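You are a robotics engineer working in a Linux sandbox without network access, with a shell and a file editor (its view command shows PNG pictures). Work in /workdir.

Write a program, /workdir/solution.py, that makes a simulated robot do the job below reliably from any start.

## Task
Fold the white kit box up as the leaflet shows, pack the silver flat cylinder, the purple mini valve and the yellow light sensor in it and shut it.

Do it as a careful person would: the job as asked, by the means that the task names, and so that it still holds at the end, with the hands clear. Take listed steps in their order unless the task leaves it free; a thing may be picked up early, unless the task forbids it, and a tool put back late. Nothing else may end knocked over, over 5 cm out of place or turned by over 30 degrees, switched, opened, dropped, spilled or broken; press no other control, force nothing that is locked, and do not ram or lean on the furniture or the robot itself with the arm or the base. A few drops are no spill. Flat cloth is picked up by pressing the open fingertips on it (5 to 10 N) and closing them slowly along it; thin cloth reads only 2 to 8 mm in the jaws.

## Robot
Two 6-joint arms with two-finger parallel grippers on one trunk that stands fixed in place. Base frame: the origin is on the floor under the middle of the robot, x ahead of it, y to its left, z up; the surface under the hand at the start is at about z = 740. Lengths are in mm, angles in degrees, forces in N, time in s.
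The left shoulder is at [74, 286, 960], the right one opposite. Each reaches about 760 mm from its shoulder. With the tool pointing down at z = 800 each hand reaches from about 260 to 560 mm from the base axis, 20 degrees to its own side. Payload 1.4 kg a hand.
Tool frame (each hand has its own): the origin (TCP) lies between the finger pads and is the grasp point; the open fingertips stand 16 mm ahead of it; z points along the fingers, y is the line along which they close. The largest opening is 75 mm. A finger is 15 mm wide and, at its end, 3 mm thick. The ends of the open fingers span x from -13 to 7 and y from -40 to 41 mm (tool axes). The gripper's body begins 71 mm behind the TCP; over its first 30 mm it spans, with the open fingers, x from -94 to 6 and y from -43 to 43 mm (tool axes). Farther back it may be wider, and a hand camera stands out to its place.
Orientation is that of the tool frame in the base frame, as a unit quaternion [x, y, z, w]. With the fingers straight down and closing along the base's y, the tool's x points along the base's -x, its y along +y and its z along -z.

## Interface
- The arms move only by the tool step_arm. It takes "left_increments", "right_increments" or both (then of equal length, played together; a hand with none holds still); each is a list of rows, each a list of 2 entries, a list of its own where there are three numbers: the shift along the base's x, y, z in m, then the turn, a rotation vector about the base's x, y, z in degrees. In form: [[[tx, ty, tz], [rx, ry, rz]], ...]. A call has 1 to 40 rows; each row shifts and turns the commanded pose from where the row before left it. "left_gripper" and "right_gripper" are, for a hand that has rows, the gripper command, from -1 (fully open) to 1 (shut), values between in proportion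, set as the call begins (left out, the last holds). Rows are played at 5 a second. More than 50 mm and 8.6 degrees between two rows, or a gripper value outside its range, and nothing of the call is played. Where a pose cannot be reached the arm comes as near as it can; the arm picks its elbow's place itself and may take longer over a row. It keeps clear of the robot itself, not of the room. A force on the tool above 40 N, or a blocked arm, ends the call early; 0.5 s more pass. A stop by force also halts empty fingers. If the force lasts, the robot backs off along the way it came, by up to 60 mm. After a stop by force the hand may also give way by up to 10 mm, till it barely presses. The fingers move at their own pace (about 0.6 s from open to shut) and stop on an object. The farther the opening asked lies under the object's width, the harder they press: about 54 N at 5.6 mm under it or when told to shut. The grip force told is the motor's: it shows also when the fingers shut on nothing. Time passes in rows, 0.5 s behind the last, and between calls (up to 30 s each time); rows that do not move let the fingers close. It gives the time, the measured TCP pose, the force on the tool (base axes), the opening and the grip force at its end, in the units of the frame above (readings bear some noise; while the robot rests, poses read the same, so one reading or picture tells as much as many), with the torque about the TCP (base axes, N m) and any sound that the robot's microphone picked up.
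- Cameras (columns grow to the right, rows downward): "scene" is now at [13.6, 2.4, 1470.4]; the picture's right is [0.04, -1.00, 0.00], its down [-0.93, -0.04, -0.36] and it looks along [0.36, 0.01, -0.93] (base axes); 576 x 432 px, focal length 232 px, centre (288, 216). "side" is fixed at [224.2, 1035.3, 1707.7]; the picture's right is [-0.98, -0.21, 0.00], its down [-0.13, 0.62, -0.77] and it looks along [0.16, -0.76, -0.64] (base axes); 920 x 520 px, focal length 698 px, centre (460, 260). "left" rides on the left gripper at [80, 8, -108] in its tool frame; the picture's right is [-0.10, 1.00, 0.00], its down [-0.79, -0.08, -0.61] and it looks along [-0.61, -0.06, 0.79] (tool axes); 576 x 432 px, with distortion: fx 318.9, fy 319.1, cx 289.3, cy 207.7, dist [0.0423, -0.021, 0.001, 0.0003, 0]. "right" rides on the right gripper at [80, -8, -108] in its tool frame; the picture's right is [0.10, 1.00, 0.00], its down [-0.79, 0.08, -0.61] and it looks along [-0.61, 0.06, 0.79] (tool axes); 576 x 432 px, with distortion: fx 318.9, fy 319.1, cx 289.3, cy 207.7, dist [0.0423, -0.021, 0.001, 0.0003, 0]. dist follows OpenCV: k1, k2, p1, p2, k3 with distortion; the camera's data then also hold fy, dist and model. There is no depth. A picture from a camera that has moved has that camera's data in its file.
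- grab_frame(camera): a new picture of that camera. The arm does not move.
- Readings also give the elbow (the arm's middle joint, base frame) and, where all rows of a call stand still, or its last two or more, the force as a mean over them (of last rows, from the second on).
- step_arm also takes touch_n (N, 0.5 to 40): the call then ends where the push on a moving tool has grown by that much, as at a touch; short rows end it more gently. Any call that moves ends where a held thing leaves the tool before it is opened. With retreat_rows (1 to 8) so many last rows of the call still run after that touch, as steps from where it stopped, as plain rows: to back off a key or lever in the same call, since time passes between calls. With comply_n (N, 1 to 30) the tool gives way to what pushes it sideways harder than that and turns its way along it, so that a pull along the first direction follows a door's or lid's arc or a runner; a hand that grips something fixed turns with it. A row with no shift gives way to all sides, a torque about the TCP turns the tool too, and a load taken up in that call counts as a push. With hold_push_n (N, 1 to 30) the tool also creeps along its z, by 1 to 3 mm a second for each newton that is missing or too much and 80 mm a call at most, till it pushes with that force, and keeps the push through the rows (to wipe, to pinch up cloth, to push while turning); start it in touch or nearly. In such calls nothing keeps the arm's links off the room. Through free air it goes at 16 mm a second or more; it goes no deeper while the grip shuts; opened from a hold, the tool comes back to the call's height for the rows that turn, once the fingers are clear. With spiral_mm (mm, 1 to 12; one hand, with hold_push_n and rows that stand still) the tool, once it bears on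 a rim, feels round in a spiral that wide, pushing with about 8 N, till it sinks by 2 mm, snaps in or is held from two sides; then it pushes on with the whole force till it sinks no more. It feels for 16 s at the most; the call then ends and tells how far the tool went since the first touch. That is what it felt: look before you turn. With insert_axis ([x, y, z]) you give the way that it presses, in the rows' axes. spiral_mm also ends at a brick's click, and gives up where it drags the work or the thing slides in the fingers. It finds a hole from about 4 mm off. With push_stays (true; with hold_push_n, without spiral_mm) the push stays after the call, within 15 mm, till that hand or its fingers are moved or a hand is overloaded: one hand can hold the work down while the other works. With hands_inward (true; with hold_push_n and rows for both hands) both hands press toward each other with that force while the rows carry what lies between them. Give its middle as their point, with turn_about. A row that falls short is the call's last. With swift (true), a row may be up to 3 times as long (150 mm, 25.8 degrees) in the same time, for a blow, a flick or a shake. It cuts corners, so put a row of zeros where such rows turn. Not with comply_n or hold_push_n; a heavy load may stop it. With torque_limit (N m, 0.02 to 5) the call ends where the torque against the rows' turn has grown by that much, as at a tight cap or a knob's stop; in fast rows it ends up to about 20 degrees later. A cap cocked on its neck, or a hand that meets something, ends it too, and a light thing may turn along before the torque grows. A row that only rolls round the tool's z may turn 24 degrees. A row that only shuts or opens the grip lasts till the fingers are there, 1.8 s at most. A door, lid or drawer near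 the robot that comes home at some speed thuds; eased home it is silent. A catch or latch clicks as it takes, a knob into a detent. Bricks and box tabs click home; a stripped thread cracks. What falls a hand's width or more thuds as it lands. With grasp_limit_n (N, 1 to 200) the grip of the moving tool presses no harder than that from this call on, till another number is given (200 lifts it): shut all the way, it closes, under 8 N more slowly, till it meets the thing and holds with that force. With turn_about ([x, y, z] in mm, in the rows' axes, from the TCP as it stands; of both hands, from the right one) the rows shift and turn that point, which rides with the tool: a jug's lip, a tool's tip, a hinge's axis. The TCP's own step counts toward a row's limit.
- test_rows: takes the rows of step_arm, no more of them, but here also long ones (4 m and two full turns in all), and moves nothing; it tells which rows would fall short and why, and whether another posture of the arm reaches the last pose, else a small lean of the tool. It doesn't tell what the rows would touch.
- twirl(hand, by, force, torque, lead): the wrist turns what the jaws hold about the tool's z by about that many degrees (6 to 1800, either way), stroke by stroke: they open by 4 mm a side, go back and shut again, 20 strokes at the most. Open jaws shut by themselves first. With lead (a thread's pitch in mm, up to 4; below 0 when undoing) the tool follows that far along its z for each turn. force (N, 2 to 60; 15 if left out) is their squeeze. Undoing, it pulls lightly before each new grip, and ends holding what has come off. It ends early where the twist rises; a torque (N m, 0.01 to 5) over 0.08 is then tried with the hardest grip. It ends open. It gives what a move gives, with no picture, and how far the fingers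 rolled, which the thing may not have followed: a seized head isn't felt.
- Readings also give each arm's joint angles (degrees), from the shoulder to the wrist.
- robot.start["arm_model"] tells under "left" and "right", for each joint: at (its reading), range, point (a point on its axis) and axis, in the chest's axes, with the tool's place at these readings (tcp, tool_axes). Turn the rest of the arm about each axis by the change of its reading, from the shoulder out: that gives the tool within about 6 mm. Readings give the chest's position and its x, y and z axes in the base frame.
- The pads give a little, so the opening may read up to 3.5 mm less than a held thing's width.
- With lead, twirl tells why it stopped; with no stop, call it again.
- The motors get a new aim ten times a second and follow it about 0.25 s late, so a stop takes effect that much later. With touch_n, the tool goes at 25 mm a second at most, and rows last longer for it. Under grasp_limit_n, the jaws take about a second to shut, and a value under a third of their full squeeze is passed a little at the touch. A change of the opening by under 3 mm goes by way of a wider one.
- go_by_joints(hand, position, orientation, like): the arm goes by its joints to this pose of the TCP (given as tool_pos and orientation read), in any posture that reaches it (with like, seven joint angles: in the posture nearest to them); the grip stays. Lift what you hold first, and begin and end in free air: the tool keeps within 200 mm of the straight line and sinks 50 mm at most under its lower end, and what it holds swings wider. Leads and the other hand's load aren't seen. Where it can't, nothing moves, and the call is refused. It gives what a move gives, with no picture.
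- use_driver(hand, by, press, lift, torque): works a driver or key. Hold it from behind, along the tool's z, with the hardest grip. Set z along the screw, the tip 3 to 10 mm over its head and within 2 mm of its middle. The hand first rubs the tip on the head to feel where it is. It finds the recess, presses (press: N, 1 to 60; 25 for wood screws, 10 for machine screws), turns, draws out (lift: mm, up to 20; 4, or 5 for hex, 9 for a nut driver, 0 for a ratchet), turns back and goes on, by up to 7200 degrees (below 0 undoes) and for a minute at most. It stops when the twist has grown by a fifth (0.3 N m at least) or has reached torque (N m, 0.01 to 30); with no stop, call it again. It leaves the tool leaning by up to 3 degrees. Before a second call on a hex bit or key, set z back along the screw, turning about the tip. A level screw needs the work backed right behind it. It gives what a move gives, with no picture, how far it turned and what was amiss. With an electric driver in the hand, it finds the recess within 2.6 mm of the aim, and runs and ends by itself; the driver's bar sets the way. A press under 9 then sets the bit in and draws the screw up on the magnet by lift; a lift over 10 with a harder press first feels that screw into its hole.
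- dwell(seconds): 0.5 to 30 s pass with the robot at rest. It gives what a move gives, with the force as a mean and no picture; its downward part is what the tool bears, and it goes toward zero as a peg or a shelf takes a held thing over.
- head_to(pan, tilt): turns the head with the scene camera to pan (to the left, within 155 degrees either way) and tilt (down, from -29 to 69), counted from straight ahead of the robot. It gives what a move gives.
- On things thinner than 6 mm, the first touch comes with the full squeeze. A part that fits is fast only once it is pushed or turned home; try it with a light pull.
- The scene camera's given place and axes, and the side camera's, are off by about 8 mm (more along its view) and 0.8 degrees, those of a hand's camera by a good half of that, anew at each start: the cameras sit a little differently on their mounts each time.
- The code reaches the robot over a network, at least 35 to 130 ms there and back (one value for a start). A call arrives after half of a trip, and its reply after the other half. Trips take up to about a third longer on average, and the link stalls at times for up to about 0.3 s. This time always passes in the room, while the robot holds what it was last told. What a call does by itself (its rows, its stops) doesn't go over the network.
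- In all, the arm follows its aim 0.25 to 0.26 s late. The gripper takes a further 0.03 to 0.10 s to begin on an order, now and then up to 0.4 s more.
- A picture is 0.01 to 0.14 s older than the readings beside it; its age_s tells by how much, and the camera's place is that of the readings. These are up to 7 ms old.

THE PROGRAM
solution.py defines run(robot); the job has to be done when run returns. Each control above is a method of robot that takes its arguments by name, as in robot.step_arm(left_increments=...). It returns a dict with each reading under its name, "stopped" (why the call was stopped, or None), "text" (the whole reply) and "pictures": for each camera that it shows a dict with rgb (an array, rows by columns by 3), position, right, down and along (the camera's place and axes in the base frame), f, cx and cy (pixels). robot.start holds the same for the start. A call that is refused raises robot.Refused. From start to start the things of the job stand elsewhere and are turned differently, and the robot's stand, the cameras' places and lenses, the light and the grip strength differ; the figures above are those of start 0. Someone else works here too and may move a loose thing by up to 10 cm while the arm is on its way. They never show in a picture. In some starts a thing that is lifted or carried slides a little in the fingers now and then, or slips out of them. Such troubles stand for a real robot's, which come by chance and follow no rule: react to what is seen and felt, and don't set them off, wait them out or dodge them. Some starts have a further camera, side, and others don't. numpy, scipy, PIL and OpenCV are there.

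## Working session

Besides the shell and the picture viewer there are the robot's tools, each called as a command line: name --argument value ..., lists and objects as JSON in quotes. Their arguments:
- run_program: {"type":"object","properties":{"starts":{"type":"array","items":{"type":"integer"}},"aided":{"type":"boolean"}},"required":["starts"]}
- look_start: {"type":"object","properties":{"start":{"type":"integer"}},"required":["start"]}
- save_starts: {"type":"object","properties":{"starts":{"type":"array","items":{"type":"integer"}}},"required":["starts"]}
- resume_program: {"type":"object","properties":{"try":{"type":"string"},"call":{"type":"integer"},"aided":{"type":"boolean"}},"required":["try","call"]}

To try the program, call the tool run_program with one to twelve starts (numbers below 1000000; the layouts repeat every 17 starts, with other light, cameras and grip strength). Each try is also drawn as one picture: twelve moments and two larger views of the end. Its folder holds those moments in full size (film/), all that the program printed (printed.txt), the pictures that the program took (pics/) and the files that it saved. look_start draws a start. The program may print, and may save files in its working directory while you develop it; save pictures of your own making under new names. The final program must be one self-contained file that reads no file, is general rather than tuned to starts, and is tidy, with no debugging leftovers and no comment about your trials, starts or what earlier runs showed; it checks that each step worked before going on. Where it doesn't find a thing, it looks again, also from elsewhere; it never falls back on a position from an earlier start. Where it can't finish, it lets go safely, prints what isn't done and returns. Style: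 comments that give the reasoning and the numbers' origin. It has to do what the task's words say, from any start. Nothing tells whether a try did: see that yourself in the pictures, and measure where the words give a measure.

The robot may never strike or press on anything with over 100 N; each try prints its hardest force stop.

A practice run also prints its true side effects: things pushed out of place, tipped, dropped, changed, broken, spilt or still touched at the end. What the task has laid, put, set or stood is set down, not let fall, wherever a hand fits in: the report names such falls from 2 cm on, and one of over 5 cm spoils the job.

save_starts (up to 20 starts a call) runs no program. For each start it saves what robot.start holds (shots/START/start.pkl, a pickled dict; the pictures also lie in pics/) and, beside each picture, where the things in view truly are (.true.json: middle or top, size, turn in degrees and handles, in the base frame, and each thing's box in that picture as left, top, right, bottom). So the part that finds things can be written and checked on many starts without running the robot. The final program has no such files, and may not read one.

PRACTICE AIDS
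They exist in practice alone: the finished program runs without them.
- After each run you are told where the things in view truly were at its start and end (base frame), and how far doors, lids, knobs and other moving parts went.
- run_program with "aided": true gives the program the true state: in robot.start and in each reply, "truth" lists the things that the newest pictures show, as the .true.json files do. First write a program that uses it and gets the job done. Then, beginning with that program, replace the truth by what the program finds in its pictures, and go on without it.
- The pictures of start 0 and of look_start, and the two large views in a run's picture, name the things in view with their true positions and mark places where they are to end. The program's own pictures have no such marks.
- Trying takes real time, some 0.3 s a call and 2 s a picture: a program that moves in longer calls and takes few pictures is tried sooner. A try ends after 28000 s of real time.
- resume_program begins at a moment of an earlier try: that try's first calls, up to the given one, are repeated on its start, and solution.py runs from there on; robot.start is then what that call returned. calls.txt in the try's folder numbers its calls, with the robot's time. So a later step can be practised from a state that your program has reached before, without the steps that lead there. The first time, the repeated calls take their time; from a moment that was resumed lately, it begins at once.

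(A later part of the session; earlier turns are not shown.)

```bash
cd /workdir && cat src/4_arm.py src/5_bench.py
```

```text
# ---------------------------------------------------------------------------------------------
# A soft arm: where it truly is, and what to command to get it somewhere with a given push
# ---------------------------------------------------------------------------------------------
# The figures were identified from the arms' readings and from their cameras' views of the blank.

STIFFNESS = np.array([80, 80, 80, 10, 10, 10.0])            # N m per radian of each joint's servo
FRICTION = np.array([0.25, 1.25, 0.75, 0.55, 0.55, 0.55])   # degrees by which it trails its command
GIVE = np.array([0.06, 0.025, 0.045, 0.22, 0.23, 0.08])     # degrees per N m that readings miss
PLAY = np.array([0.155, -0.07, 0.19, 0.2, 0.21, 0.05])      # backlash, taken up by the load
SAG = rot_y(-0.78)                                          # lean of the whole arm on its mount
# What differs between starts: six joint zeros, the shoulder's place, and the camera's shift and
# turn on its mount. These are their expected sizes.
ERROR_SIZES = np.array([0.8, 0.4, 0.6, 3, 3, 3, 4, 4, 4, 6, 4, 7, 0.5, 0.5, 0.5])
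FINGER_ENDS = np.array([[4.6, 38.7, TIP], [4.6, -38.7, TIP]])   # open fingers' corners, tool axes


def fractions(n, ease):
    """n equal steps; easing splits the last, since the arm overshoots a sudden stop."""
    return (np.r_[np.arange(1, n), n - 0.45, n - 0.15, n] if ease else np.arange(1, n + 1)) / n


class Arm:
    """Way points are (p, R) or (p, R, force) and refer to the working point, set with use()."""

    def __init__(self, hand, start):
        self.hand = hand
        self.point = np.array([0, 0, TIP])
        self.errors = np.zeros(len(ERROR_SIZES))
        self.sights, self.brightest, self.finger_pixels = [], 0, None
        self.q = self.command = self.joints(start)
        self.read(start)
        self.let_rest()
        self.lens = View(start['pictures'][hand])
        axes = Rotation.from_quat(start[hand + '_orientation']).as_matrix()
        self.mount = np.array([80, 8 * SIDE[hand], -108.0]), axes.T @ self.lens.R

    def joints(self, reply):
        """Both the joint readings and the pose are rounded, so the mean of the two is better."""
        told = np.delete(np.array(reply[self.hand + '_joint angles'], float), 2)
        q = inverse(self.hand, np.array(reply[self.hand + '_tool_pos'], float),
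                    Rotation.from_quat(reply[self.hand + '_orientation']).as_matrix())
        return told if q is None or abs(q - told).max() > 0.7 else (q + told) / 2

    def read(self, reply):
        """The push on the working point follows from how far the joints lag beyond friction."""
        q = self.joints(reply)
        slid = np.where(abs(q - self.q) > 0.25, np.sign(q - self.q), 0)
        trust = 1 / (FRICTION * np.where(slid == 0, 0.7, 0.4) + 0.05)
        lag = self.command - q - 0.8 * slid * FRICTION
        self.load = np.linalg.lstsq(self.lag_per_newton(q) * trust[:, None], lag * trust, rcond=None)[0]
        self.q, self.gap = q, reply[self.hand + '_finger_gap']

    def let_rest(self):
        """Aim at where the arm is, without any push."""
        self.goal, self.way, self.trim = self.q, np.zeros(6), np.zeros(6)
        self.force = self.load = ZERO
        self.aim = self.tip()

    def use(self, point):
        p, R = self.aim
        self.aim, self.point = (p + R @ (point - self.point), R), np.array(point, float)

    def jacobian(self, q, point):
        _, R, J = forward(self.hand, q)
        return J[:3] + np.cross(J[3:].T, R @ point).T

    def lag_per_newton(self, q):
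        return np.degrees(self.jacobian(q, self.point).T / 1000 / STIFFNESS[:, None])

    def bend(self, q, force):
        """What the joints give beyond their readings, under the arm's own weight and a push."""
        hand_weight = 14 * self.jacobian(q, [-40, -4 * SIDE[self.hand], -110])[2]
        torque = (hand_weight + self.jacobian(q, self.point).T @ force) / 1000
        forearm = 4 * sin(q[1] + q[2])
        torque[1:3] -= [5 * sin(q[1]) + forearm, forearm]
        return -GIVE * torque - PLAY * np.tanh(torque / 0.28)

    def bent_pose(self, bent, errors):
        p, R, _ = forward(self.hand, bent + errors[:6])
        base = shoulder(self.hand)
        return base + errors[6:9] + SAG @ (p - base), SAG @ R

    def true_pose(self, q, force):
        return self.bent_pose(q + self.bend(q, force), self.errors)

    def camera(self, tcp, errors):
        p, R = tcp
        return p + R @ (self.mount[0] + errors[9:12]), R @ rotation(errors[12:]) @ self.mount[1]

    def tip(self):
        p, R = self.true_pose(self.q, self.load)
        return p + R @ self.point, R

    def readings(self, p, R, point):
        """The joint readings that, but for bending, put that point of the tool at this pose, and
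        the degrees then left to the nearest joint limit."""
        base = shoulder(self.hand)
        tcp = base + SAG.T @ (p - R @ point - base - self.errors[6:9])
        q = inverse(self.hand, tcp, SAG.T @ R)
        if q is None:
            return None, -99.0
        q = q - self.errors[:6]
        return q, np.minimum(q - JOINT_RANGE[:, 0], JOINT_RANGE[:, 1] - q).min()

    def room(self, p, R):
        return self.readings(p, R, self.point)[1]

    def solve(self, p, R, force=ZERO):
        """The readings at which the working point truly has this pose."""
        q, room = self.readings(p, R, self.point)
        if room < -3:
            raise Setback(f'a pose is beyond the reach of the {self.hand} arm')
        return q - self.bend(q, force)

    def lead(self, q, force):
        """The command for q: ahead by each joint's friction and by the lag that gives the push."""
        step = (q - self.goal) / 0.2
        self.trim = self.trim * np.clip(1 - abs(step) / 10, 0, 1)
        self.way = np.clip(self.way + step, -1, 1)
        self.goal, self.force = q, force
        command = q + self.way * FRICTION + self.trim + self.lag_per_newton(q) @ force
        return np.clip(command, *(JOINT_RANGE + [0.5, -0.5]).T)

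    def nudge(self):
        """One more command for the joints that came to rest off their goal in free air."""
        miss = self.goal - self.q
        lever = np.maximum(length(self.jacobian(self.q, self.point).T), 120)
        off = np.radians(abs(miss)) * lever > 0.7
        again = off & (np.sign(miss) == np.sign(self.way)) & (abs(self.way) > 0.9)
        self.trim = np.where(again, self.trim + miss, np.where(off, 0, self.trim))
        self.way = np.where(off, np.sign(miss), self.way)
        return [self.lead(self.goal, self.force)]

    def line(self, way, step=25, turn=6):
        """Commands along straight lines, at most step mm, turn degrees and 4 N apart."""
        commands = []
        for point in way:
            p, R, force = (*point, ZERO)[:3]
            (p0, R0), force0 = self.aim, self.force
            spin = rotation_vector(R @ R0.T)
            n = int(np.ceil(max(1, length(p - p0) / step, length(spin) / turn,
                                length(force - force0) / 4)))
            for t in fractions(n, point is way[-1] and length(p - p0) / n > 8):
                push = force0 + t * (force - force0)
                q = self.solve(p0 + t * (p - p0), rotation(t * spin) @ R0, push)
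                commands.append(self.lead(q, push))
            self.aim = (p, R)
        return commands

    def swing(self, p, R):
        """Commands along a straight line in joint angles, which never leaves their ranges."""
        q0, q1 = self.goal, self.solve(p, R)
        n = int(np.ceil(max(1, (abs(q1 - q0) / [4, 4, 5, 7, 7, 7]).max())))
        self.aim = (p, R)
        return [self.lead(q0 + t * (q1 - q0), ZERO) for t in fractions(n, True)]

    def rows(self, commands):
        """The commands as rows of step_arm, within its 50 mm and 8.6 degrees."""
        rows, poses = [], [forward(self.hand, q) for q in (self.command, *commands)]
        for (p0, R0, _), (p1, R1, _) in zip(poses, poses[1:]):
            shift, spin = p1 - p0, rotation_vector(R1 @ R0.T)
            n = int(np.ceil(max(1, length(shift) / 48, length(spin) / 8.4)))
            rows += [[(shift / n / 1000).tolist(), (spin / n).tolist()]] * n
        return rows

    def add_sight(self, view, fit, lie):
        """Keep where the camera stood over the blank; lie numbers the blank's resting places."""
        to_box = np.kron(np.eye(2), fit.box.R.T)
        # No sight is trusted to better than 0.5 mm and 0.12 degrees.
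        covariance = to_box @ fit.covariance @ to_box.T + np.diag([0.5**2] * 3 + [0.12**2] * 3)
        self.sights.append((lie, self.q + self.bend(self.q, ZERO),
                            fit.box.R.T @ (view.p - fit.box.p), fit.box.R.T @ view.R,
                            np.linalg.inv(np.linalg.cholesky(covariance))))
        self.brightest = np.maximum(self.brightest, view.light)
        self.finger_pixels = np.array([self.find_finger(end) for end in FINGER_ENDS])

    def finger_mask(self):
        """The pixels that the open gripper takes up in its own camera's picture."""
        dark = np.uint8(self.brightest < 0.55 * np.percentile(self.brightest, 80))
        return cv2.dilate(dark, np.ones((7, 7), np.uint8)) > 0

    def fingers_view(self, errors):
        self.lens.p, self.lens.R = self.camera((ZERO, np.eye(3)), errors)
        return self.lens

    def find_finger(self, end):
        """The pixel of a finger's end. Only the fingers are dark in every picture."""
        view = self.fingers_view(0 * self.errors)
        guess = view.project(end)
        along = guess - view.project(end * [1, 1.03, 0.4])
        along /= length(along)
        across = np.array([-along[1], along[0]])
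        a, b = np.arange(-60, 45, 0.25), np.arange(-55, 55, 0.25)
        pixels = guess + a[:, None, None] * along + b[None, :, None] * across
        grey = map_coordinates(self.brightest, [pixels[..., 1], pixels[..., 0]], order=1)
        pieces = label(grey < (np.percentile(grey, 3) + np.median(grey)) / 2)[0]
        finger = pieces == np.bincount(pieces[0][pieces[0] > 0], minlength=1).argmax()
        last = np.nonzero(finger.sum(1) >= 12)[0][-1]
        return guess + a[last] * along + b[finger[last - 8]].mean() * across

    def misfit(self, errors, lies):
        """How badly these errors and places of the blank explain the sights, in expected sizes."""
        # The shoulder's x goes with the wrist pitch's zero, by 4 mm a degree.
        terms = [(errors - 4 * errors[3] * np.eye(len(errors))[6]) / ERROR_SIZES]
        for lie, bent, p, R, weight in self.sights:
            box, tcp = Box(*lies[lie]), self.bent_pose(bent, errors)
            camera_p, camera_R = self.camera(tcp, errors)
            seen = p + R @ camera_R.T @ (tcp[0] - camera_p)
            terms.append(weight @ np.r_[box.R.T @ (tcp[0] - box.p) - seen,
                                        rotation_vector(box.R.T @ camera_R @ R.T)])
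        if self.finger_pixels is not None:
            shown = self.fingers_view(errors).project(FINGER_ENDS)
            terms.append((shown - self.finger_pixels).ravel() / 0.4)
        return np.hstack(terms)

    def set_errors(self, errors):
        self.errors = errors
        p, R = self.true_pose(self.goal, self.force)
        self.aim = (p + R @ self.point, R)


# ---------------------------------------------------------------------------------------------
# The robot's controls
# ---------------------------------------------------------------------------------------------

class Mirror:
    """The robot as seen in a mirror at y = 0.

    Robot and blank are both symmetric, so a blank with its lid to the right is folded just as
    one with its lid to the left, with the hands swapped.
    """
    PLACE, TURN = np.array([1, -1, 1]), np.array([-1, 1, -1, 1])

    def __init__(self, robot):
        self.robot, self.start = robot, self.reply(robot.start)

    @staticmethod
    def name(key):
        hand, bar, rest = key.partition('_')
        return OTHER.get(hand, hand) + bar + rest

    def reply(self, real):
        reply = {self.name(key): value for key, value in real.items()}
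        for hand in SIDE:
            if hand + '_tool_pos' in reply:
                reply[hand + '_tool_pos'] = reply[hand + '_tool_pos'] * self.PLACE
                reply[hand + '_orientation'] = reply[hand + '_orientation'] * self.TURN
        reply['pictures'] = {self.name(camera): self.picture(picture)
                             for camera, picture in real.get('pictures', {}).items()}
        return reply

    def picture(self, real):
        return {**real, **{key: real[key] * self.PLACE for key in ('position', 'down', 'along')},
                'right': real['right'] * -self.PLACE, 'rgb': real['rgb'][:, ::-1],
                'cx': real['rgb'].shape[1] - 1 - real['cx'],
                'dist': real.get('dist', 0) * np.array([1, 1, 1, -1, 1])}

    def step_arm(self, **arguments):
        for key in arguments:
            if key.endswith('_increments'):
                arguments[key] = (np.array(arguments[key]) * [self.PLACE, -self.PLACE]).tolist()
        return self.reply(self.robot.step_arm(**{self.name(k): v for k, v in arguments.items()}))

    def go_by_joints(self, hand, position, orientation, like):
        return self.reply(self.robot.go_by_joints(
            hand=OTHER[hand], position=(position * self.PLACE).tolist(),
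            orientation=(orientation * self.TURN).tolist(), like=like))

    def grab_frame(self, camera):
        return self.reply(self.robot.grab_frame(camera=self.name(camera)))

    def dwell(self, seconds):
        return self.reply(self.robot.dwell(seconds=seconds))

    def head_to(self, pan, tilt):
        return self.reply(self.robot.head_to(pan=-pan, tilt=tilt))


class Rig:
    """Both arms and the cameras."""

    def __init__(self, robot):
        self.robot, self.refused = robot, robot.Refused
        self.arms = {hand: Arm(hand, robot.start) for hand in SIDE}
        self.clicks = 0
        self.adrift = set()     # hands whose commanded pose is only roughly known

    def mirror(self):
        """Go on in the mirror. Joint angles count the same way on both arms."""
        self.robot, real = Mirror(self.robot), self.arms
        self.arms = {hand: Arm(hand, self.robot.start) for hand in SIDE}
        for hand, arm in self.arms.items():
            arm.q, arm.command = real[OTHER[hand]].q, real[OTHER[hand]].command
            arm.let_rest()

    def take(self, reply):
        for arm in self.arms.values():
            arm.read(reply)
        self.clicks += sum(line.count('click') for line in reply['text'].split('\n')
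                           if line.startswith('heard'))

    def play(self, plans, gaps=None, wait=1, **options):
        """Send each hand's commands, then wait rows for the arm and the jaws to get there."""
        rows = {hand: self.arms[hand].rows(commands) for hand, commands in plans.items()}
        count = max(map(len, rows.values())) + wait
        for hand in rows:
< truncated lines 307-368 >
...      if max(map(length, lags.values())) < 4:
                break
            self.play({hand: arm.line([(*arm.aim, arm.force + np.clip(0.15 * lags[hand], -2, 2))])
                       for hand, arm in arms.items()})
        return arms[hands[0]].force - before

    def dwell(self, seconds):
        self.take(self.robot.dwell(seconds=seconds))

    def picture(self, camera):
        view = View(self.robot.grab_frame(camera=camera)['pictures'][camera])
        if camera in SIDE:
            arm = self.arms[camera]
            tcp = arm.true_pose(arm.q, arm.load)
            view.p, view.R = arm.camera(tcp, arm.errors)
            view.pivot = tcp[0]
        return view


# ---------------------------------------------------------------------------------------------
# Getting about, looking and calibrating
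# ---------------------------------------------------------------------------------------------

# Out to the sides, the hands are clear of the work and of the scene camera's view of it.
PARK = {hand: (np.array([109, 576 * s, 970.0]), tool(80 * s)) for hand, s in SIDE.items()}
# The first head pose shows the whole table; the others are for what is not seen from there.
HEAD_POSES = ((0, 60), (25, 55), (-25, 55), (0, 45), (0, 69))
TABLE_MIDDLE = np.array([450.0, 0.0])


class Bench:
    """The rig with what it knows of the table and the box."""

    def __init__(self, robot):
        self.rig = Rig(robot)
        self.box = self.table = self.head = None
        self.scene_mount = (ZERO, np.eye(3))    # the scene camera's error, in its own axes
        self.lies, self.rough_lies = [], []     # the blank's places during calibration
        self.pins = {}                          # hand: where it presses the box down

    def at(self, point, R=DOWN, force=ZERO):
        return self.box.at(point, R, force)

    def where(self, hand):
        """The working point, in the box's axes."""
        return self.box.local(self.rig.arms[hand].tip()[0])

    def room(self, hand, p, R, gap=75):
        """How freely the hand stands with its fingertips at p: the least of the degrees left to
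        its joints and half the millimetres to the table, the leaflet, the plate and the box."""
        room = self.rig.arms[hand].readings(p, R, [0, 0, TIP])[1]
        if room < 0:
            return room
        points = hand_points(gap) @ R.T + p - TIP * R[:, 2]
        clear = min(self.table.clearance(points), points[:, 2].min() - TABLE + 8,
                    self.box.distance(points) + 8)
        return min(room, clear / 2)

    def overhead(self, hand, p, R, height):
        """The pose lifted to a height, and drawn toward the shoulder if it is out of reach there."""
        inward = rot_z(heading(shoulder(hand) - p))[:, 0]
        for share, back in product((1, 0.75, 0.5), range(0, 240, 20)):
            lifted = np.r_[p[:2], max(p[2], TABLE + share * height)] + back * inward
            if self.rig.arms[hand].room(lifted, R) > 4:
                return lifted, R
        return p, R

    def lift_off(self, hand, height):
        """Commands that take off any push and then go up."""
        arm = self.rig.arms[hand]
        self.pins.pop(hand, None)
        p, R = arm.aim
        if p[2] > TABLE + height - 2 and not arm.force.any():
            return []
        return arm.line([(p, R), self.overhead(hand, p, R, min(height, p[2] - TABLE + 40)),
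                         self.overhead(hand, p, R, height)])

    def rise(self, hand, height=90):
        commands = self.lift_off(hand, height)
        if commands:
            self.rig.play({hand: commands})

    def travel(self, hand, point, gap=None, height=90):
        """Go up to a safe height, swing across, and come down to the point."""
        arm = self.rig.arms[hand]
        self.rise(hand, height)
        self.rig.anchor(hand)
        above = self.overhead(hand, *point[:2], height)
        commands = arm.swing(*above)
        if length(above[0] - point[0]) > 1:
            commands += arm.line([point])
        self.rig.play({hand: commands}, None if gap is None else {hand: gap})

    def safe_height(self):
        """40 mm over the highest card."""
        top = max(outline[:, 2].max() for outline in self.box.outlines()) if self.box else TABLE
        return max(130, top - TABLE + 40)

    def park(self, *hands):
        for hand in hands or SIDE:
            arm = self.rig.arms[hand]
            arm.use([0, 0, TIP])
            if length(arm.aim[0] - PARK[hand][0]) > 40:
                self.travel(hand, PARK[hand], 75, self.safe_height())

    def pin(self, hand, u, v, R, push, z=0):
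        """Hold the box down with the shut fingers, on card that lies z above the table."""
        if self.pins.get(hand) == (u, v):
            return
        self.rise(hand)
        self.rig.arms[hand].use([2, 0, TIP])
        self.travel(hand, self.at([u, v, 90], R), 0)
        self.rig.move(hand, self.at([u, v, z + 14], R))
        self.rig.settle(hand)
        self.rig.move(hand, self.at([u, v, z + 2], R), self.at([u, v, z + 3], R, -push * UP), step=4)
        # Each millimetre that the card lies higher than thought adds about a newton.
        felt = self.where(hand)[2] - 1.5
        if abs(felt - z - 3) > 3:
            self.rig.move(hand, self.at([u, v, felt], R, -push * UP), step=4)
        self.pins[hand] = (u, v)

    def scene(self, head=HEAD_POSES[0]):
        if head != self.head:
            self.rig.robot.head_to(pan=head[0], tilt=head[1])
            self.rig.dwell(0.5)
            self.head = head
        view = self.rig.picture('scene')
        view.p, view.R = view.p + view.R @ self.scene_mount[0], view.R @ self.scene_mount[1]
        view.pivot = view.p if self.box is None else self.box.p
        return view

    def find_blank(self):
        """Find the flat blank anywhere on the table, and the table round it."""
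        self.park()
        for head in HEAD_POSES:
            view = self.scene(head)
            box = view.find_box(None, TABLE_MIDDLE, 400, range(0, 360, 4))
            if box:
                self.box, self.table = box, Table(view, box)
                return
        raise Setback('the blank is not in sight')

    def find_box(self):
        """Find the box again, bent as it was last seen, after it has been moved."""
        self.park()
        x, y, yaw = self.box.place
        for head, reach, turn in zip(HEAD_POSES, (150, 300, 300, 300, 300), (45, 180, 180, 180, 180)):
            box = self.scene(head).find_box(self.box.angle, np.array([x, y]), reach,
                                            yaw + np.arange(-turn, turn, 3))
            if box:
                self.box = box
                return
        raise Setback('the box is not in sight')

    def look(self, camera, *guesses):
        """Correct the box's place from a picture, and measure the hinges named in the guesses.

        A fit only finds edges near its start, so the guesses list angles to start from.
        """
        view = self.scene() if camera == 'scene' else self.rig.picture(camera)
        hinges = sorted({name for guess in guesses for name in guess})
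        starts = [dict(zip(guess, angles)) for guess in guesses or [{}]
                  for angles in product(*map(np.atleast_1d, guess.values()))]
        reaches = (5, 3, 2, 2) if camera == 'scene' else (14, 8, 5, 3)
        doubt = [6, 6, 1.5, 0.3, 0.3, 2] + [8] * len(hinges)
        fit = max((view.fit(self.box.bent(start), reaches, doubt, hinges) for start in starts),
                  key=lambda each: each.support)
        if len(fit.hits) < 40 or fit.share < 0.3:
            raise Setback('the box is not where it was')
        self.box = Box(*fit.box.place, fit.box.angle)
        return self.box.angle

    def first_sights(self, hand):
        """Poses from which the hand's camera sees the blank's middle, wherever it lies."""
        middle = self.at([0, 70 + 50 * SIDE[hand], 0])[0]
        toward = heading(middle - shoulder(hand))
        poses = []
        for turn, roll in ((0, 0), (-35, 0), (35, 0), (0, 60), (0, -60), (-18, 30), (18, -30)):
            # The fingers leave the camera's view free round this line of the tool.
            options = [(middle - R @ [-30, 0, 150], R)
                       for R in (tool(toward + turn, tilt, roll) for tilt in (8, 16, 24, 32, 40))]
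            poses += [pose for pose in options if self.room(hand, *pose) > 12][:1]
        return poses[:4]

    def working_sights(self, hand):
        """Poses round the blank with the wrist turned as it will be in the folding."""
        s = SIDE[hand]
        poses = [(self.box.p + [u, 70 + s * v, z], R) for u, v, z, R in (
            (-40, 150, 190, tool(-40 * s, 5)), (60, 160, 110, tool(-90 * s, 20)),
            (-110, 150, 100, tool(-90 * s, 20)), (-60, 230, 80, rot_x(-45 * s) @ DOWN),
            (60, 200, 70, rot_x(-35 * s) @ DOWN), (-60, 60, 90, rot_x(-20 * s) @ DOWN),
            (0, 40, 110, tool(-45 * s, 25, 60 * s)), (-40, 170, 70, tool(-30 * s, -5)))]
        return [pose for pose in poses if self.room(hand, *pose) > 4]

    def calibrate(self, poses):
        """Fit both arms' errors, the blank's place and the scene camera to sights of the blank."""
        self.lies.append(self.box.place)
        self.rough_lies.append(self.box.place)
        for hand in ('right', 'left'):
            arm, planned, good = self.rig.arms[hand], poses(hand), 0
            for pose in planned:
                self.travel(hand, pose, 75, 70)
                view = self.rig.picture(hand)
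                # Before its first sight the wrist may be 6 degrees off, too far for one fit.
                turns = [(0, 0)] + [(4, 0), (-4, 0), (0, 4), (0, -4)] * (good == 0)
                fit = max((view.fit(self.box.moved(np.r_[ZERO, turn, 0], view.pivot),
                                    (30, 20, 14, 10, 6, 4, 3), [20, 20, 20, 5, 5, 5]) for turn in turns),
                          key=lambda each: len(each.hits))
                if len(fit.hits) > 70 and fit.share > 0.55:
                    arm.add_sight(view, fit, len(self.lies) - 1)
                    self.adjust()
                    good += 1
            self.park(hand)
            if good < max(2, len(planned) / 2):
                raise Setback(f"the {hand} hand's camera does not make out the blank")
        view = self.scene()
        view.pivot = view.p
        fit = view.fit(self.box, (14, 9, 5, 3, 2), [8, 8, 12, 0.8, 0.8, 0.8])
        if fit.share < 0.6:
            raise Setback('the blank has moved')
        turn = self.box.R @ fit.box.R.T
        p, R = self.box.p + turn @ (view.p - fit.box.p), turn @ view.R
        shift, axes = self.scene_mount
        self.scene_mount = (shift + axes @ view.R.T @ (p - view.p), axes @ view.R.T @ R)
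        view.p, view.R = p, R
        self.table = Table(view, self.box)
        return True

    def adjust(self):
        arms, n = list(self.rig.arms.values()), len(ERROR_SIZES)

        def misfit(z):
            lies = z[2 * n:].reshape(-1, 3)
            # The scene camera puts the blank within about 12 mm and 1.5 degrees.
            return np.hstack([arm.misfit(errors, lies) for arm, errors in zip(arms, (z[:n], z[n:2 * n]))]
                             + [((lies - self.rough_lies) / [12, 12, 1.5]).ravel()])

        # The robust loss, which discounts a bad sight, only converges from near the answer.
        z = least_squares(misfit, np.hstack([arm.errors for arm in arms] + self.lies),
                          method='lm', ftol=1e-3).x
        z = least_squares(misfit, z, x_scale='jac', loss='soft_l1', f_scale=2, max_nfev=4).x
        for arm, errors in zip(arms, (z[:n], z[n:2 * n])):
            arm.set_errors(errors)
        self.lies = list(z[2 * n:].reshape(-1, 3))
        self.box = Box(*self.lies[-1])

    def slide_spots(self, path):
        """For each hand, where and how it can best press on the blank all along its path."""
        def poses(hand, u, v, tilt, roll):
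            spots = [box.at([u, v, CARD])[0] for box in (path[0], path[len(path) // 2], path[-1])]
            return [(p, tool(heading(p - shoulder(hand)), tilt, roll)) for p in spots]

        def rated(hand, along):
            for option in product((0, -55, 55), along, (12, 24, 36), (80, -80, 0)):
                way = poses(hand, *option)
                room = min(min(self.room(hand, p + 8 * UP, R, 0), self.rig.arms[hand].room(p + 60 * UP, R),
                               self.table.inside(*p[:2])[0] / 2, 12) for p, R in way)
                yield option, room, np.array([p + R @ WRIST for p, R in way])

        def merit(pair):
            # The wrists' housings meet when the wrists are about 150 mm apart. The table resists
            # a turn at the pressed panels' corners, so the fingers need a long lever between them.
            (left, left_room, left_wrist), (right, right_room, right_wrist) = pair
            apart = (length(left_wrist - right_wrist).min() - 165) / 3
            return min(left_room, right_room, apart, 7) + (left_room + right_room) / 10 + (
                left[1] - right[1] - left[2] - right[2]) / 60

        left, right = max(product(rated('left', (303, 250, 200, 160)),
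                                  rated('right', (-160, -105, -50))), key=merit)
        return {'left': left[0], 'right': right[0]}

    def slide(self, goal, within=7):
        """Slide the open blank to goal under both hands' shut fingers, which grip it better than
        the table does. Returns whether it lies there."""
        if self.lies_at(goal, within):
            return True
        start, arms = self.box.place, self.rig.arms
        way = np.r_[goal[:2] - start[:2], wrap(goal[2] - start[2])]
        count = int(length(way * [1, 1, 4]) / 15) + 3
        path = [Box(*(start + t * way)) for t in np.linspace(0, 1, count)]
        ways = {}
        for hand, (u, v, tilt, roll) in self.slide_spots(path).items():
            def axes(p):
                return tool(heading(p - shoulder(hand)), tilt, roll)

            self.pin(hand, u, v, self.box.R.T @ axes(self.at([u, v, 0])[0]), 8)
            spots = [box.at(self.where(hand) - UP)[0] for box in path]
            # The table drags with half the push, which would leave a soft arm 25 mm behind.
            ways[hand] = [(p, axes(p), 4 * (p - last) / max(length(p - last), 3) - 8 * UP)
                          for last, p in zip(spots, spots[1:])]
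        self.rig.play({hand: arms[hand].line(ways[hand], 15) for hand in SIDE})
        self.rig.insist(*SIDE, rounds=2)
        self.rig.play({hand: arm.line([(arm.tip()[0], arm.aim[1], -8 * UP)])
                       for hand, arm in arms.items()})
        self.box = Box(*goal, self.box.angle)
        for hand in SIDE:
            self.rise(hand)
        self.find_box()
        return self.lies_at(goal, within)

    def lies_at(self, goal, within):
        x, y, yaw = self.box.place - goal
        return abs(x) < within and abs(y) < 2 * within and abs(wrap(yaw)) < within / 3
```

```bash
cd /workdir && sed -n 262,380p src/7_fold.py
```

```text
        return self.look('right', *[dict(zip(('front', 'top', 'inner'), angles)) for angles in (
            (13, 0, 0), (25, 45, 1), (43, 43, 1), (55, 55, 20), (90, 80, 99))])

    def roll_front(self):
        """Roll the inner wall over the ears, and push its tabs into the floor's slots."""
        rig, arm = self.rig, self.rig.arms['right']
        if rig.clicks >= 2:
            return True
        self.pin_for_front()
        self.look_at_front()
        start = [self.box.angle[name] for name in ('front', 'top', 'inner')]

        def face(angles, lean, push, short=0, up=0):
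            p, _, across = inner_wall(angles, 37)
            return self.at(p - (1.5 + short + 5 * abs(across[1])) * across + up * UP,
                           rot_x(lean) @ DOWN, push * across)

        def bent(front, more):
            # How the bend is shared between the top's two creases hardly moves the wall.
            return np.r_[front, min(start[1] + start[2] + more, 100) * np.array([0.56, 0.44])]

        if start[2] < 80:
            # The inner finger lays the inner wall level; the outer one comes down outside the front.
            arm.use([1, 27.5, TIP])
            self.travel('right', face(start, 10, 0, 12, 35), 55, 115)
            rig.move('right', face(start, 10, 0, 10))
            rig.move('right', face(start, 10, 0), face(bent(72, 7), 10, 1), face(bent(90, 19), 8, 2),
                     step=8)
            rig.move('right', face(bent(90, 35), 4, 3.5), face(bent(90, 100), 0, 4.5), step=6)
            # The jaws narrow as they sink, which wipes the inner wall down and back. As it gives
            # way the robot may take it for something dropped.
            for gap, z, push in ((44, 35, 5), (30, 20, 9), (30, 10, 7)):
                arm.use([1, -gap / 2, TIP])
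                with suppress(Slip):
                    rig.move('right', self.at([-10, -85, z], DOWN, -push * UP), gap=gap, step=4,
                             wait=2, grasp_limit_n=200)
            arm.use([1, -5, TIP])
            with suppress(Slip):
                rig.pinch('right', self.at([-10, -85, 10], DOWN, -UP), 40, step=4)
            rig.open('right', 30, self.at([-10, -88, 12]))
            arm.use([1, 0, TIP])
        else:
            arm.use([1, 0, TIP])
            self.travel('right', self.at([-10, -78, 85]), 30)
        # The tabs now stand on their slots' rims. A light pinch lets the wall slide down into them.
        self.expect({'front': 90, 'top': 82, 'inner': 98})
        for squeeze, push in ((9, 15), (9, 19), (16, 21)):
            rig.move('right', self.at([-10, -80, 24]), gap=20)
            rig.settle('right')
            if rig.pinch('right', self.at([-10, -80, 24]), squeeze) < 5:
                break
            rig.move('right', self.at([-10, -80, 14], DOWN, -push * UP), step=4)
            rig.move('right', arm.tip())
            if rig.clicks >= 2:
                break
        rig.open('right', 24)
        self.rise('right', 100)
        return rig.clicks >= 2

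    def on_front_wall(self, tipped=0):
        """The right hand's grip on the double wall, with the tray tipped about its front edge."""
        turn = rot_x(tipped)
        return self.at([-10, -83, 0] + turn @ [0, 5, 26], turn @ DOWN, -tipped / 7 * UP)

    def take_front_wall(self):
        self.rig.arms['right'].use([1, 0, TIP])
        self.travel('right', self.at([-10, -78, 85]), 30)
        self.look('right')
        self.rig.move('right', self.on_front_wall())
        if self.rig.pinch('right', self.on_front_wall(), 25) < 5:
            raise Setback('the jaws missed the front wall')

    def leave_front_wall(self):
        self.rig.open('right', 30)
        self.rig.move('right', self.at([-10, -78, 85]))
        self.look('right')

    def shift_tray(self):
        """Slide the tray by its front wall to where the left hand reaches both of the lid's wings."""
        if self.lies_at(self.lid_place, 9):
            return True
        self.travel('left', self.at([0, 250, 130], rot_x(-45) @ DOWN), height=100)
        self.take_front_wall()
        self.box = Box(*self.lid_place, self.box.angle)
        self.rig.move('right', self.on_front_wall(), step=12, turn=3)
        self.rig.settle('right')
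        self.leave_front_wall()
        return self.lies_at(self.lid_place, 9)

    def pin_for_lid(self):
        self.pin('right', 0, -17, tool(90, 37), 20)

    def look_at_lid(self, *guesses, camera='scene'):
        """The scene camera sees the whole lid, of which the working hand sees only the end."""
        known = {name: self.box.angle[name] for name in LID}
        return self.look(camera, *[{**known, **guess} for guess in guesses or [{}]])

    def raise_lid(self):
        """Take the flap between the fingers and bring the back wall up square with the lid on it."""
        rig, arm = self.rig, self.rig.arms['left']
        flat = self.box.spot('flap', [0, 323.5, 0])[0][2] < TABLE + 45
        start = np.array([5, 4, 0] if flat else [self.box.angle[name] for name in LID])
        raised = np.maximum([20, 22, 0], start * [1, 1, 0])

        def bent(angles):
            return self.box.bent(dict(zip(LID, angles)))

        def under(angles, short=0, low=0):
            slant = self.box.R @ rot_x(-50) @ DOWN
            p = bent(angles).spot('flap', [25, 323.5, -1.5])[0] + 21 * slant[:, 2]
            return p - low * UP + short * self.box.R[:, 1], slant

        def held(*angles, short=0, taut=0):
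            # A pull along the lid makes the back wall's crease give rather than the lid's.
            p, R = bent(angles).spot('flap', [25, 303.5 + short, 0])
            return p, R @ ASKEW, bent(angles).spot('lid', ZERO)[1] @ [0, 3 * taut, 2 * taut]

        # The open jaws take in an end that is up to 20 mm lower or higher than it was seen.
        arm.use([1, 37.5, TIP])
```

```bash
cd /workdir && sed -n 298,386p src/4_arm.py; cat src/6_parts.py
```

```text
            arm.read(reply)
        self.clicks += sum(line.count('click') for line in reply['text'].split('\n')
                           if line.startswith('heard'))

    def play(self, plans, gaps=None, wait=1, **options):
        """Send each hand's commands, then wait rows for the arm and the jaws to get there."""
        rows = {hand: self.arms[hand].rows(commands) for hand, commands in plans.items()}
        count = max(map(len, rows.values())) + wait
        for hand in rows:
            rows[hand] += [[[0, 0, 0], [0, 0, 0]]] * (count - len(rows[hand]))
        options.update({hand + '_gripper': 1 - gap / 37.5 for hand, gap in (gaps or {}).items()})
        for first in range(0, count, 40):
            try:
                reply = self.robot.step_arm(**{hand + '_increments': rows[hand][first:first + 40]
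                                               for hand in rows}, **options)
            except self.refused as refusal:
                raise Setback(str(refusal))
            for hand, commands in plans.items():
                self.arms[hand].command = commands[-1]
            self.take(reply)
            if reply['stopped'] or 'out of reach' in reply['text']:
                # After a stop the robot takes both measured poses for its commands.
                for hand in SIDE if reply['stopped'] else plans:
                    self.arms[hand].command = self.arms[hand].q
                    self.adrift.add(hand)
                reason = reply['stopped'] or 'an arm fell short of its pose'
                raise (Slip if 'left the tool' in reason else Setback)(reason)

    def anchor(self, hand):
        """Rows only add to the commanded pose; a move by the joints, in free air, sets it anew."""
        if hand in self.adrift:
            command = self.arms[hand].command
            p, R, _ = forward(hand, command)
            with suppress(self.refused):
                self.take(self.robot.go_by_joints(
                    hand=hand, position=p.tolist(), like=np.insert(command, 2, 0).tolist(),
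                    orientation=Rotation.from_matrix(R).as_quat().tolist()))
                self.adrift.remove(hand)

    def move(self, hand, *way, step=25, turn=6, gap=None, wait=1, **options):
        self.play({hand: self.arms[hand].line(way, step, turn)},
                  None if gap is None else {hand: gap}, wait, **options)

    def swing(self, hand, point, gap=None):
        self.play({hand: self.arms[hand].swing(*point[:2])}, None if gap is None else {hand: gap})

    def pinch(self, hand, point, squeeze, step=25):
        """Shut the jaws, which under a force limit takes them seven rows; returns the opening."""
        self.move(hand, point, step=step, gap=0, wait=7, grasp_limit_n=squeeze)
        return self.arms[hand].gap

    def open(self, hand, gap, point=None):
        self.move(hand, point or self.arms[hand].aim, gap=gap, wait=3)

    def settle(self, hand):
        """Bring the working point within 1.8 mm of its aim, in free air."""
        arm = self.arms[hand]
        for _ in range(3):
            if length(arm.tip()[0] - arm.aim[0]) > 1.8:
                self.play({hand: arm.nudge()})

    def insist(self, *hands, rounds=3):
        """Push harder, by the arms' 0.15 N a millimetre, while the work holds them back sideways.

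        Returns the push that was added for the first hand.
        """
        arms = {hand: self.arms[hand] for hand in hands}
        before = arms[hands[0]].force
        for _ in range(rounds):
            lags = {hand: (arm.aim[0] - arm.tip()[0]) * [1, 1, 0] for hand, arm in arms.items()}
            if max(map(length, lags.values())) < 4:
                break
            self.play({hand: arm.line([(*arm.aim, arm.force + np.clip(0.15 * lags[hand], -2, 2))])
                       for hand, arm in arms.items()})
        return arms[hands[0]].force - before

    def dwell(self, seconds):
        self.take(self.robot.dwell(seconds=seconds))

    def picture(self, camera):
        view = View(self.robot.grab_frame(camera=camera)['pictures'][camera])
        if camera in SIDE:
            arm = self.arms[camera]
            tcp = arm.true_pose(arm.q, arm.load)
            view.p, view.R = arm.camera(tcp, arm.errors)
            view.pivot = tcp[0]
        return view


# ---------------------------------------------------------------------------------------------
# The three parts
# ---------------------------------------------------------------------------------------------

GRIP_HEIGHT = 4.5               # fingertips over the table in a grasp: just clear of any card
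TILTS = (0, 10, -10, 20, -20, 30, -30, 38)  # leans about the closing axis, which keep the pads flat
SLOTS = (44, -44, 0)            # u of the parts in the box: each leaves a finger's room beside it


def hover(p, R):
    """The fingertips' place from which the hand's camera has a part at p well in view."""
    return p + 55 * (UP - R[:, 2] * [1, 1, 0])


class Packer(Bench):
    """Finds, grasps and sets down the parts."""

    def __init__(self, robot):
        super().__init__(robot)
        self.work_place = self.lid_place = None
        self.slots = {}         # part: its slot in the box
        self.held = None        # hand, part, tilt, the place it came from and the opening

    def in_tray(self, place, margin=0):
        u, v, _ = self.box.local(np.r_[place[:2], TABLE])
        return abs(u) < 90 - margin and abs(v + 0.5) < 77 - margin

    def on_table(self, x, y):
        return self.table.inside(x, y) > 5

    def off_box(self, x, y):
        u, v, _ = np.moveaxis(self.box.local(np.dstack([x, y, 0 * x])), 2, 0)
        return self.on_table(x, y) & ((abs(u) > 125) | (v < -115) | (v > 300))

    def seek(self, name, allowed, view=None):
        """A part's (x, y, yaw) from the first head pose that shows it; None if none does."""
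        if view is None:
            self.park()
        for head in HEAD_POSES:
            if view is None or head != HEAD_POSES[0]:
                view = self.scene(head)
            place = view.find_part(name, TABLE_MIDDLE, 750, allowed)
            if place is not None:
                return place
        return None

    def locate(self, name, view=None):
        """The box's edges can pass for the cylinder's stripes, so the bare table comes first."""
        for allowed in (self.off_box, self.on_table):
            place = self.seek(name, allowed, view)
            if place is not None:
                return place
        raise Setback(f'the {name} is not in sight')

    def spy(self, hand, name, near, reach):
        """The part's place as the hand's camera sees it."""
        place = self.rig.picture(hand).find_part(name, near[:2], reach,
                                                 ignore=self.rig.arms[hand].finger_mask())
        if place is None:
            raise Setback(f'the {name} is not where it was')
        return place

    def grips(self, hand, name, place, spare):
        """(room, tilt, R) of each way to have the fingers round a part, spare mm wider than it."""
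        p, gap = np.r_[place[:2], TABLE + GRIP_HEIGHT + CARD * self.in_tray(place)], PARTS[name][1][1] + spare
        options = []
        for tilt, turn in product(TILTS, (0, 180)):
            R = tool(place[2] + turn, tilt)
            room = min(self.room(hand, at, R, gap) for at in (p, p + 25 * UP, hover(p, R)))
            if room > 3:
                options.append((min(room, 10), tilt, R))
        return options

    def drops(self, hand, name):
        """(room, tilt, R, place) of each way to set a part into a free slot of the box."""
        free = [u for u in SLOTS if u not in [at for part, at in self.slots.items() if part != name]]
        places = [np.r_[self.at([u, v, 0])[0][:2], self.box.place[2] + 90]
                  for u in free for v in (0, 15 * SIDE[hand])]
        return [(*grip, place) for place in places for grip in self.grips(hand, name, place, 8)]

    def drag(self, hand, name, place):
        """Where no grasp fits, draw the part toward the middle of the arm's reach under the shut
        fingers, which grip it better than the table does."""
        top = np.r_[place[:2], TABLE + PARTS[name][1][2]]
        way = rot_z(heading([400, 400 * SIDE[hand]] - place[:2]))[:, 0]
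        toward = heading(top - shoulder(hand))
        R = max((tool(toward + turn, tilt) for tilt in (20, 30, 38, 0, -20, -35)
                 for turn in (0, 45, -45, 90, -90)),
                key=lambda R: min(self.room(hand, top, R, 0), self.room(hand, top + 70 * way, R, 0),
                                  self.room(hand, hover(top, R), R), 10))
        self.travel(hand, (hover(top, R), R), 75, self.safe_height())
        top[:2] = self.spy(hand, name, place, 110)[:2]
        if length(top[:2] - place[:2]) > 25:
            return
        self.rig.move(hand, (top + 15 * UP, R), gap=0, wait=3)
        self.rig.settle(hand)
        self.rig.move(hand, (top, R), (top, R, -5 * UP), step=4)
        self.rig.move(hand, (top + 70 * way, R, 2 * way - 5 * UP), step=10)
        self.rig.move(hand, (self.rig.arms[hand].tip()[0], R))
        self.rise(hand)

    def pick(self, hand, name, place, merit):
        """Grasp the part, in the way that merit(room, tilt) likes best. It is looked at again from
        each new pose over it, since someone may have moved it."""
        arm, width = self.rig.arms[hand], PARTS[name][1][1]
        arm.use([0, 0, TIP])
        steady = False
        for looks in range(5):
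            spare = 12 if self.in_tray(place) else 24
            options = self.grips(hand, name, place, spare)
            if not options:
                self.drag(hand, name, place)
                return False
            _, tilt, R = max(options, key=lambda option: merit(*option[:2])
                             + np.trace(option[2].T @ arm.aim[1]) * (looks > 0))
            p = np.r_[place[:2], TABLE + CARD * self.in_tray(place)]
            turn = length(rotation_vector(R.T @ arm.aim[1]))
            if steady and turn < 22:
                break
            height = 55 if looks and turn < 45 and not self.in_tray(place) else self.safe_height()
            self.travel(hand, (hover(p, R), R), 75, height)
            seen = self.spy(hand, name, place, 110)
            steady = length(seen[:2] - place[:2]) < 15 and abs(wrap(seen[2] - place[2], 180)) < 12
            place = seen
        else:
            raise Setback(f'the {name} does not show a steady place')
        self.rig.move(hand, (p + 32 * UP, R), gap=width + spare)
        self.rig.settle(hand)
        self.rig.move(hand, (p, R), (p, R, -3 * UP), step=6)
        floor = arm.tip()[0][2]
        if floor > p[2] + 10:
            raise Setback(f'a finger has landed on the {name}')
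        grip = np.r_[p[:2], floor + GRIP_HEIGHT]
        self.rig.move(hand, (grip, R))
        gap = self.rig.pinch(hand, (grip, R), 45)
        if gap < 12:
            raise Setback(f'the jaws missed the {name}')
        self.held = (hand, name, tilt, (grip, R), gap)
        self.rig.move(hand, (grip + 20 * UP, R), step=8)
        return True

    def put(self, p, R, height):
        """Carry the held part at that height and set it down, the fingertips ending at p."""
        hand, name, _, _, gap = self.held
        arm = self.rig.arms[hand]
        self.travel(hand, (p + 50 * UP, R), height=height)
        self.rig.move(hand, (p + 28 * UP, R))
        self.rig.settle(hand)
        if arm.gap < 12:
            raise Setback(f'the {name} has slipped out')
        # The push brings it flat on the floor even if it has slid or swung in the fingers.
        self.rig.move(hand, (p, R), (p, R, -3 * UP), step=6)
        self.held = None
        self.rig.open(hand, gap + 10, (np.r_[p[:2], max(p[2], arm.tip()[0][2])], R))
        self.rig.move(hand, self.overhead(hand, p, R, 30), self.overhead(hand, p, R, 60), step=15)

    def in_the_way(self, place, margin=0):
        """Whether a part there would be met by the blank as it slides, or by the low hands."""
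        p = np.r_[place[:2], TABLE]
        for where, (wide, front, back) in ((self.work_place, (175, -235, 345)),
                                           (self.lid_place, (125, -130, 430))):
            u, v, _ = Box(*where).local(p)
            if np.hypot(max(abs(u) - wide, 0), max(front - v, v - back, 0)) < 40 + margin:
                return True
        way = self.work_place - self.box.place
        return any(Box(*(self.box.place + t * way), self.box.angle).distance(p[None]) < 38 + 25 * t + margin
                   for t in np.linspace(0.1, 1, 10) if not self.tray_done())

    def tray_done(self):
        return self.box.angle['inner'] > 80

    def set_aside(self, name, place, others):
        """Move a part to the nearest bare place that is out of the way and easy to reach."""
        hand = self.nearer_hand(place)
        if not self.pick(hand, name, place, lambda room, tilt: room - abs(tilt) / 5):
            return
        tilt, origin = self.held[2], self.held[3][0]
        spots = [np.array([x, y * SIDE[hand]]) for x in range(200, 540, 20) for y in range(260, 640, 20)]
        for spot in sorted(spots, key=lambda spot: length(spot - origin[:2])):
            radial = spot - shoulder(hand)[:2]
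            if (250 < length(radial) < 420 and self.table.inside(*spot)[0] > 45
                    and all(length(spot - other[:2]) > 90 for other in others)
                    and not self.in_the_way(spot, 15)):
                # Lying along the arm's reach, it can later be grasped at any lean.
                p, R = np.r_[spot, TABLE + GRIP_HEIGHT], tool(heading(radial), tilt)
                if min(self.room(hand, p + z * UP, R) for z in (0, 55)) > 6:
                    return self.put(p, R, 50 if self.safe_height() < 140 else self.safe_height())
        raise Setback(f'there is no free place for the {name}')

    @staticmethod
    def nearer_hand(place):
        return 'left' if place[1] > 0 else 'right'

    def clear_the_way(self):
        """Set one part aside that lies in the way. Returns whether there was none."""
        self.park()
        view = self.scene()
        places = {name: self.locate(name, view) for name in PARTS}
        for name, place in places.items():
            if self.in_the_way(place):
                self.set_aside(name, place, [p for other, p in places.items() if other != name])
                return False
        return True

    def pack(self, name):
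        """Returns whether the part is seen to lie in the box."""
        if name in self.slots:
            # The jaws held it until it stood on the floor, but the walls or the shade hide it.
            if self.seek(name, self.off_box) is None:
                return True
            del self.slots[name]
        place = self.locate(name)
        if self.in_tray(place, 18):
            return self.note_slot(name, place)
        hand = self.nearer_hand(place)
        drops = self.drops(hand, name)

        def suits(drop, tilt):
            # The left hand reaches the far slot worst, so the right hand fills that one first.
            far = self.box.local(np.r_[drop[3][:2], TABLE])[0] * (hand == 'right')
            return drop[0] - abs(drop[1] - tilt) / 3 + far / 20

        def best(tilt):
            # Set down within 12 degrees of its lean in the grasp, a part lies flat to 7 mm.
            near = [drop for drop in drops if abs(drop[1] - tilt) <= 12]
            return max(near, key=lambda drop: suits(drop, tilt), default=None)

        def merit(room, tilt):
            return -99 if best(tilt) is None else room + suits(best(tilt), tilt) - abs(tilt) / 10

        if max((merit(*grip[:2]) for grip in self.grips(hand, name, place, 24)), default=0) < -90:
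            self.set_aside(name, place, [self.locate(other) for other in PARTS
                                         if other != name and other not in self.slots])
            return False
        if not self.pick(hand, name, place, merit):
            return False
        if best(self.held[2]) is None:
            raise Setback(f'the {name} is held at a lean that does not suit the box')
        _, _, R, slot = best(self.held[2])
        # The right hand comes in over the front wall, the left one over the raised lid.
        self.put(np.r_[slot[:2], TABLE + CARD + GRIP_HEIGHT], R,
                 90 if hand == 'right' else self.safe_height())
        self.note_slot(name, slot)
        self.rig.move(hand, self.overhead(hand, *self.rig.arms[hand].aim, 85))
        self.rig.open(hand, 75)
        return self.in_tray(self.spy(hand, name, slot, 24), 18)

    def note_slot(self, name, place):
        across = self.box.local(np.r_[place[:2], TABLE])[0]
        self.slots[name] = min(SLOTS, key=lambda u: abs(u - across))
        return True
```

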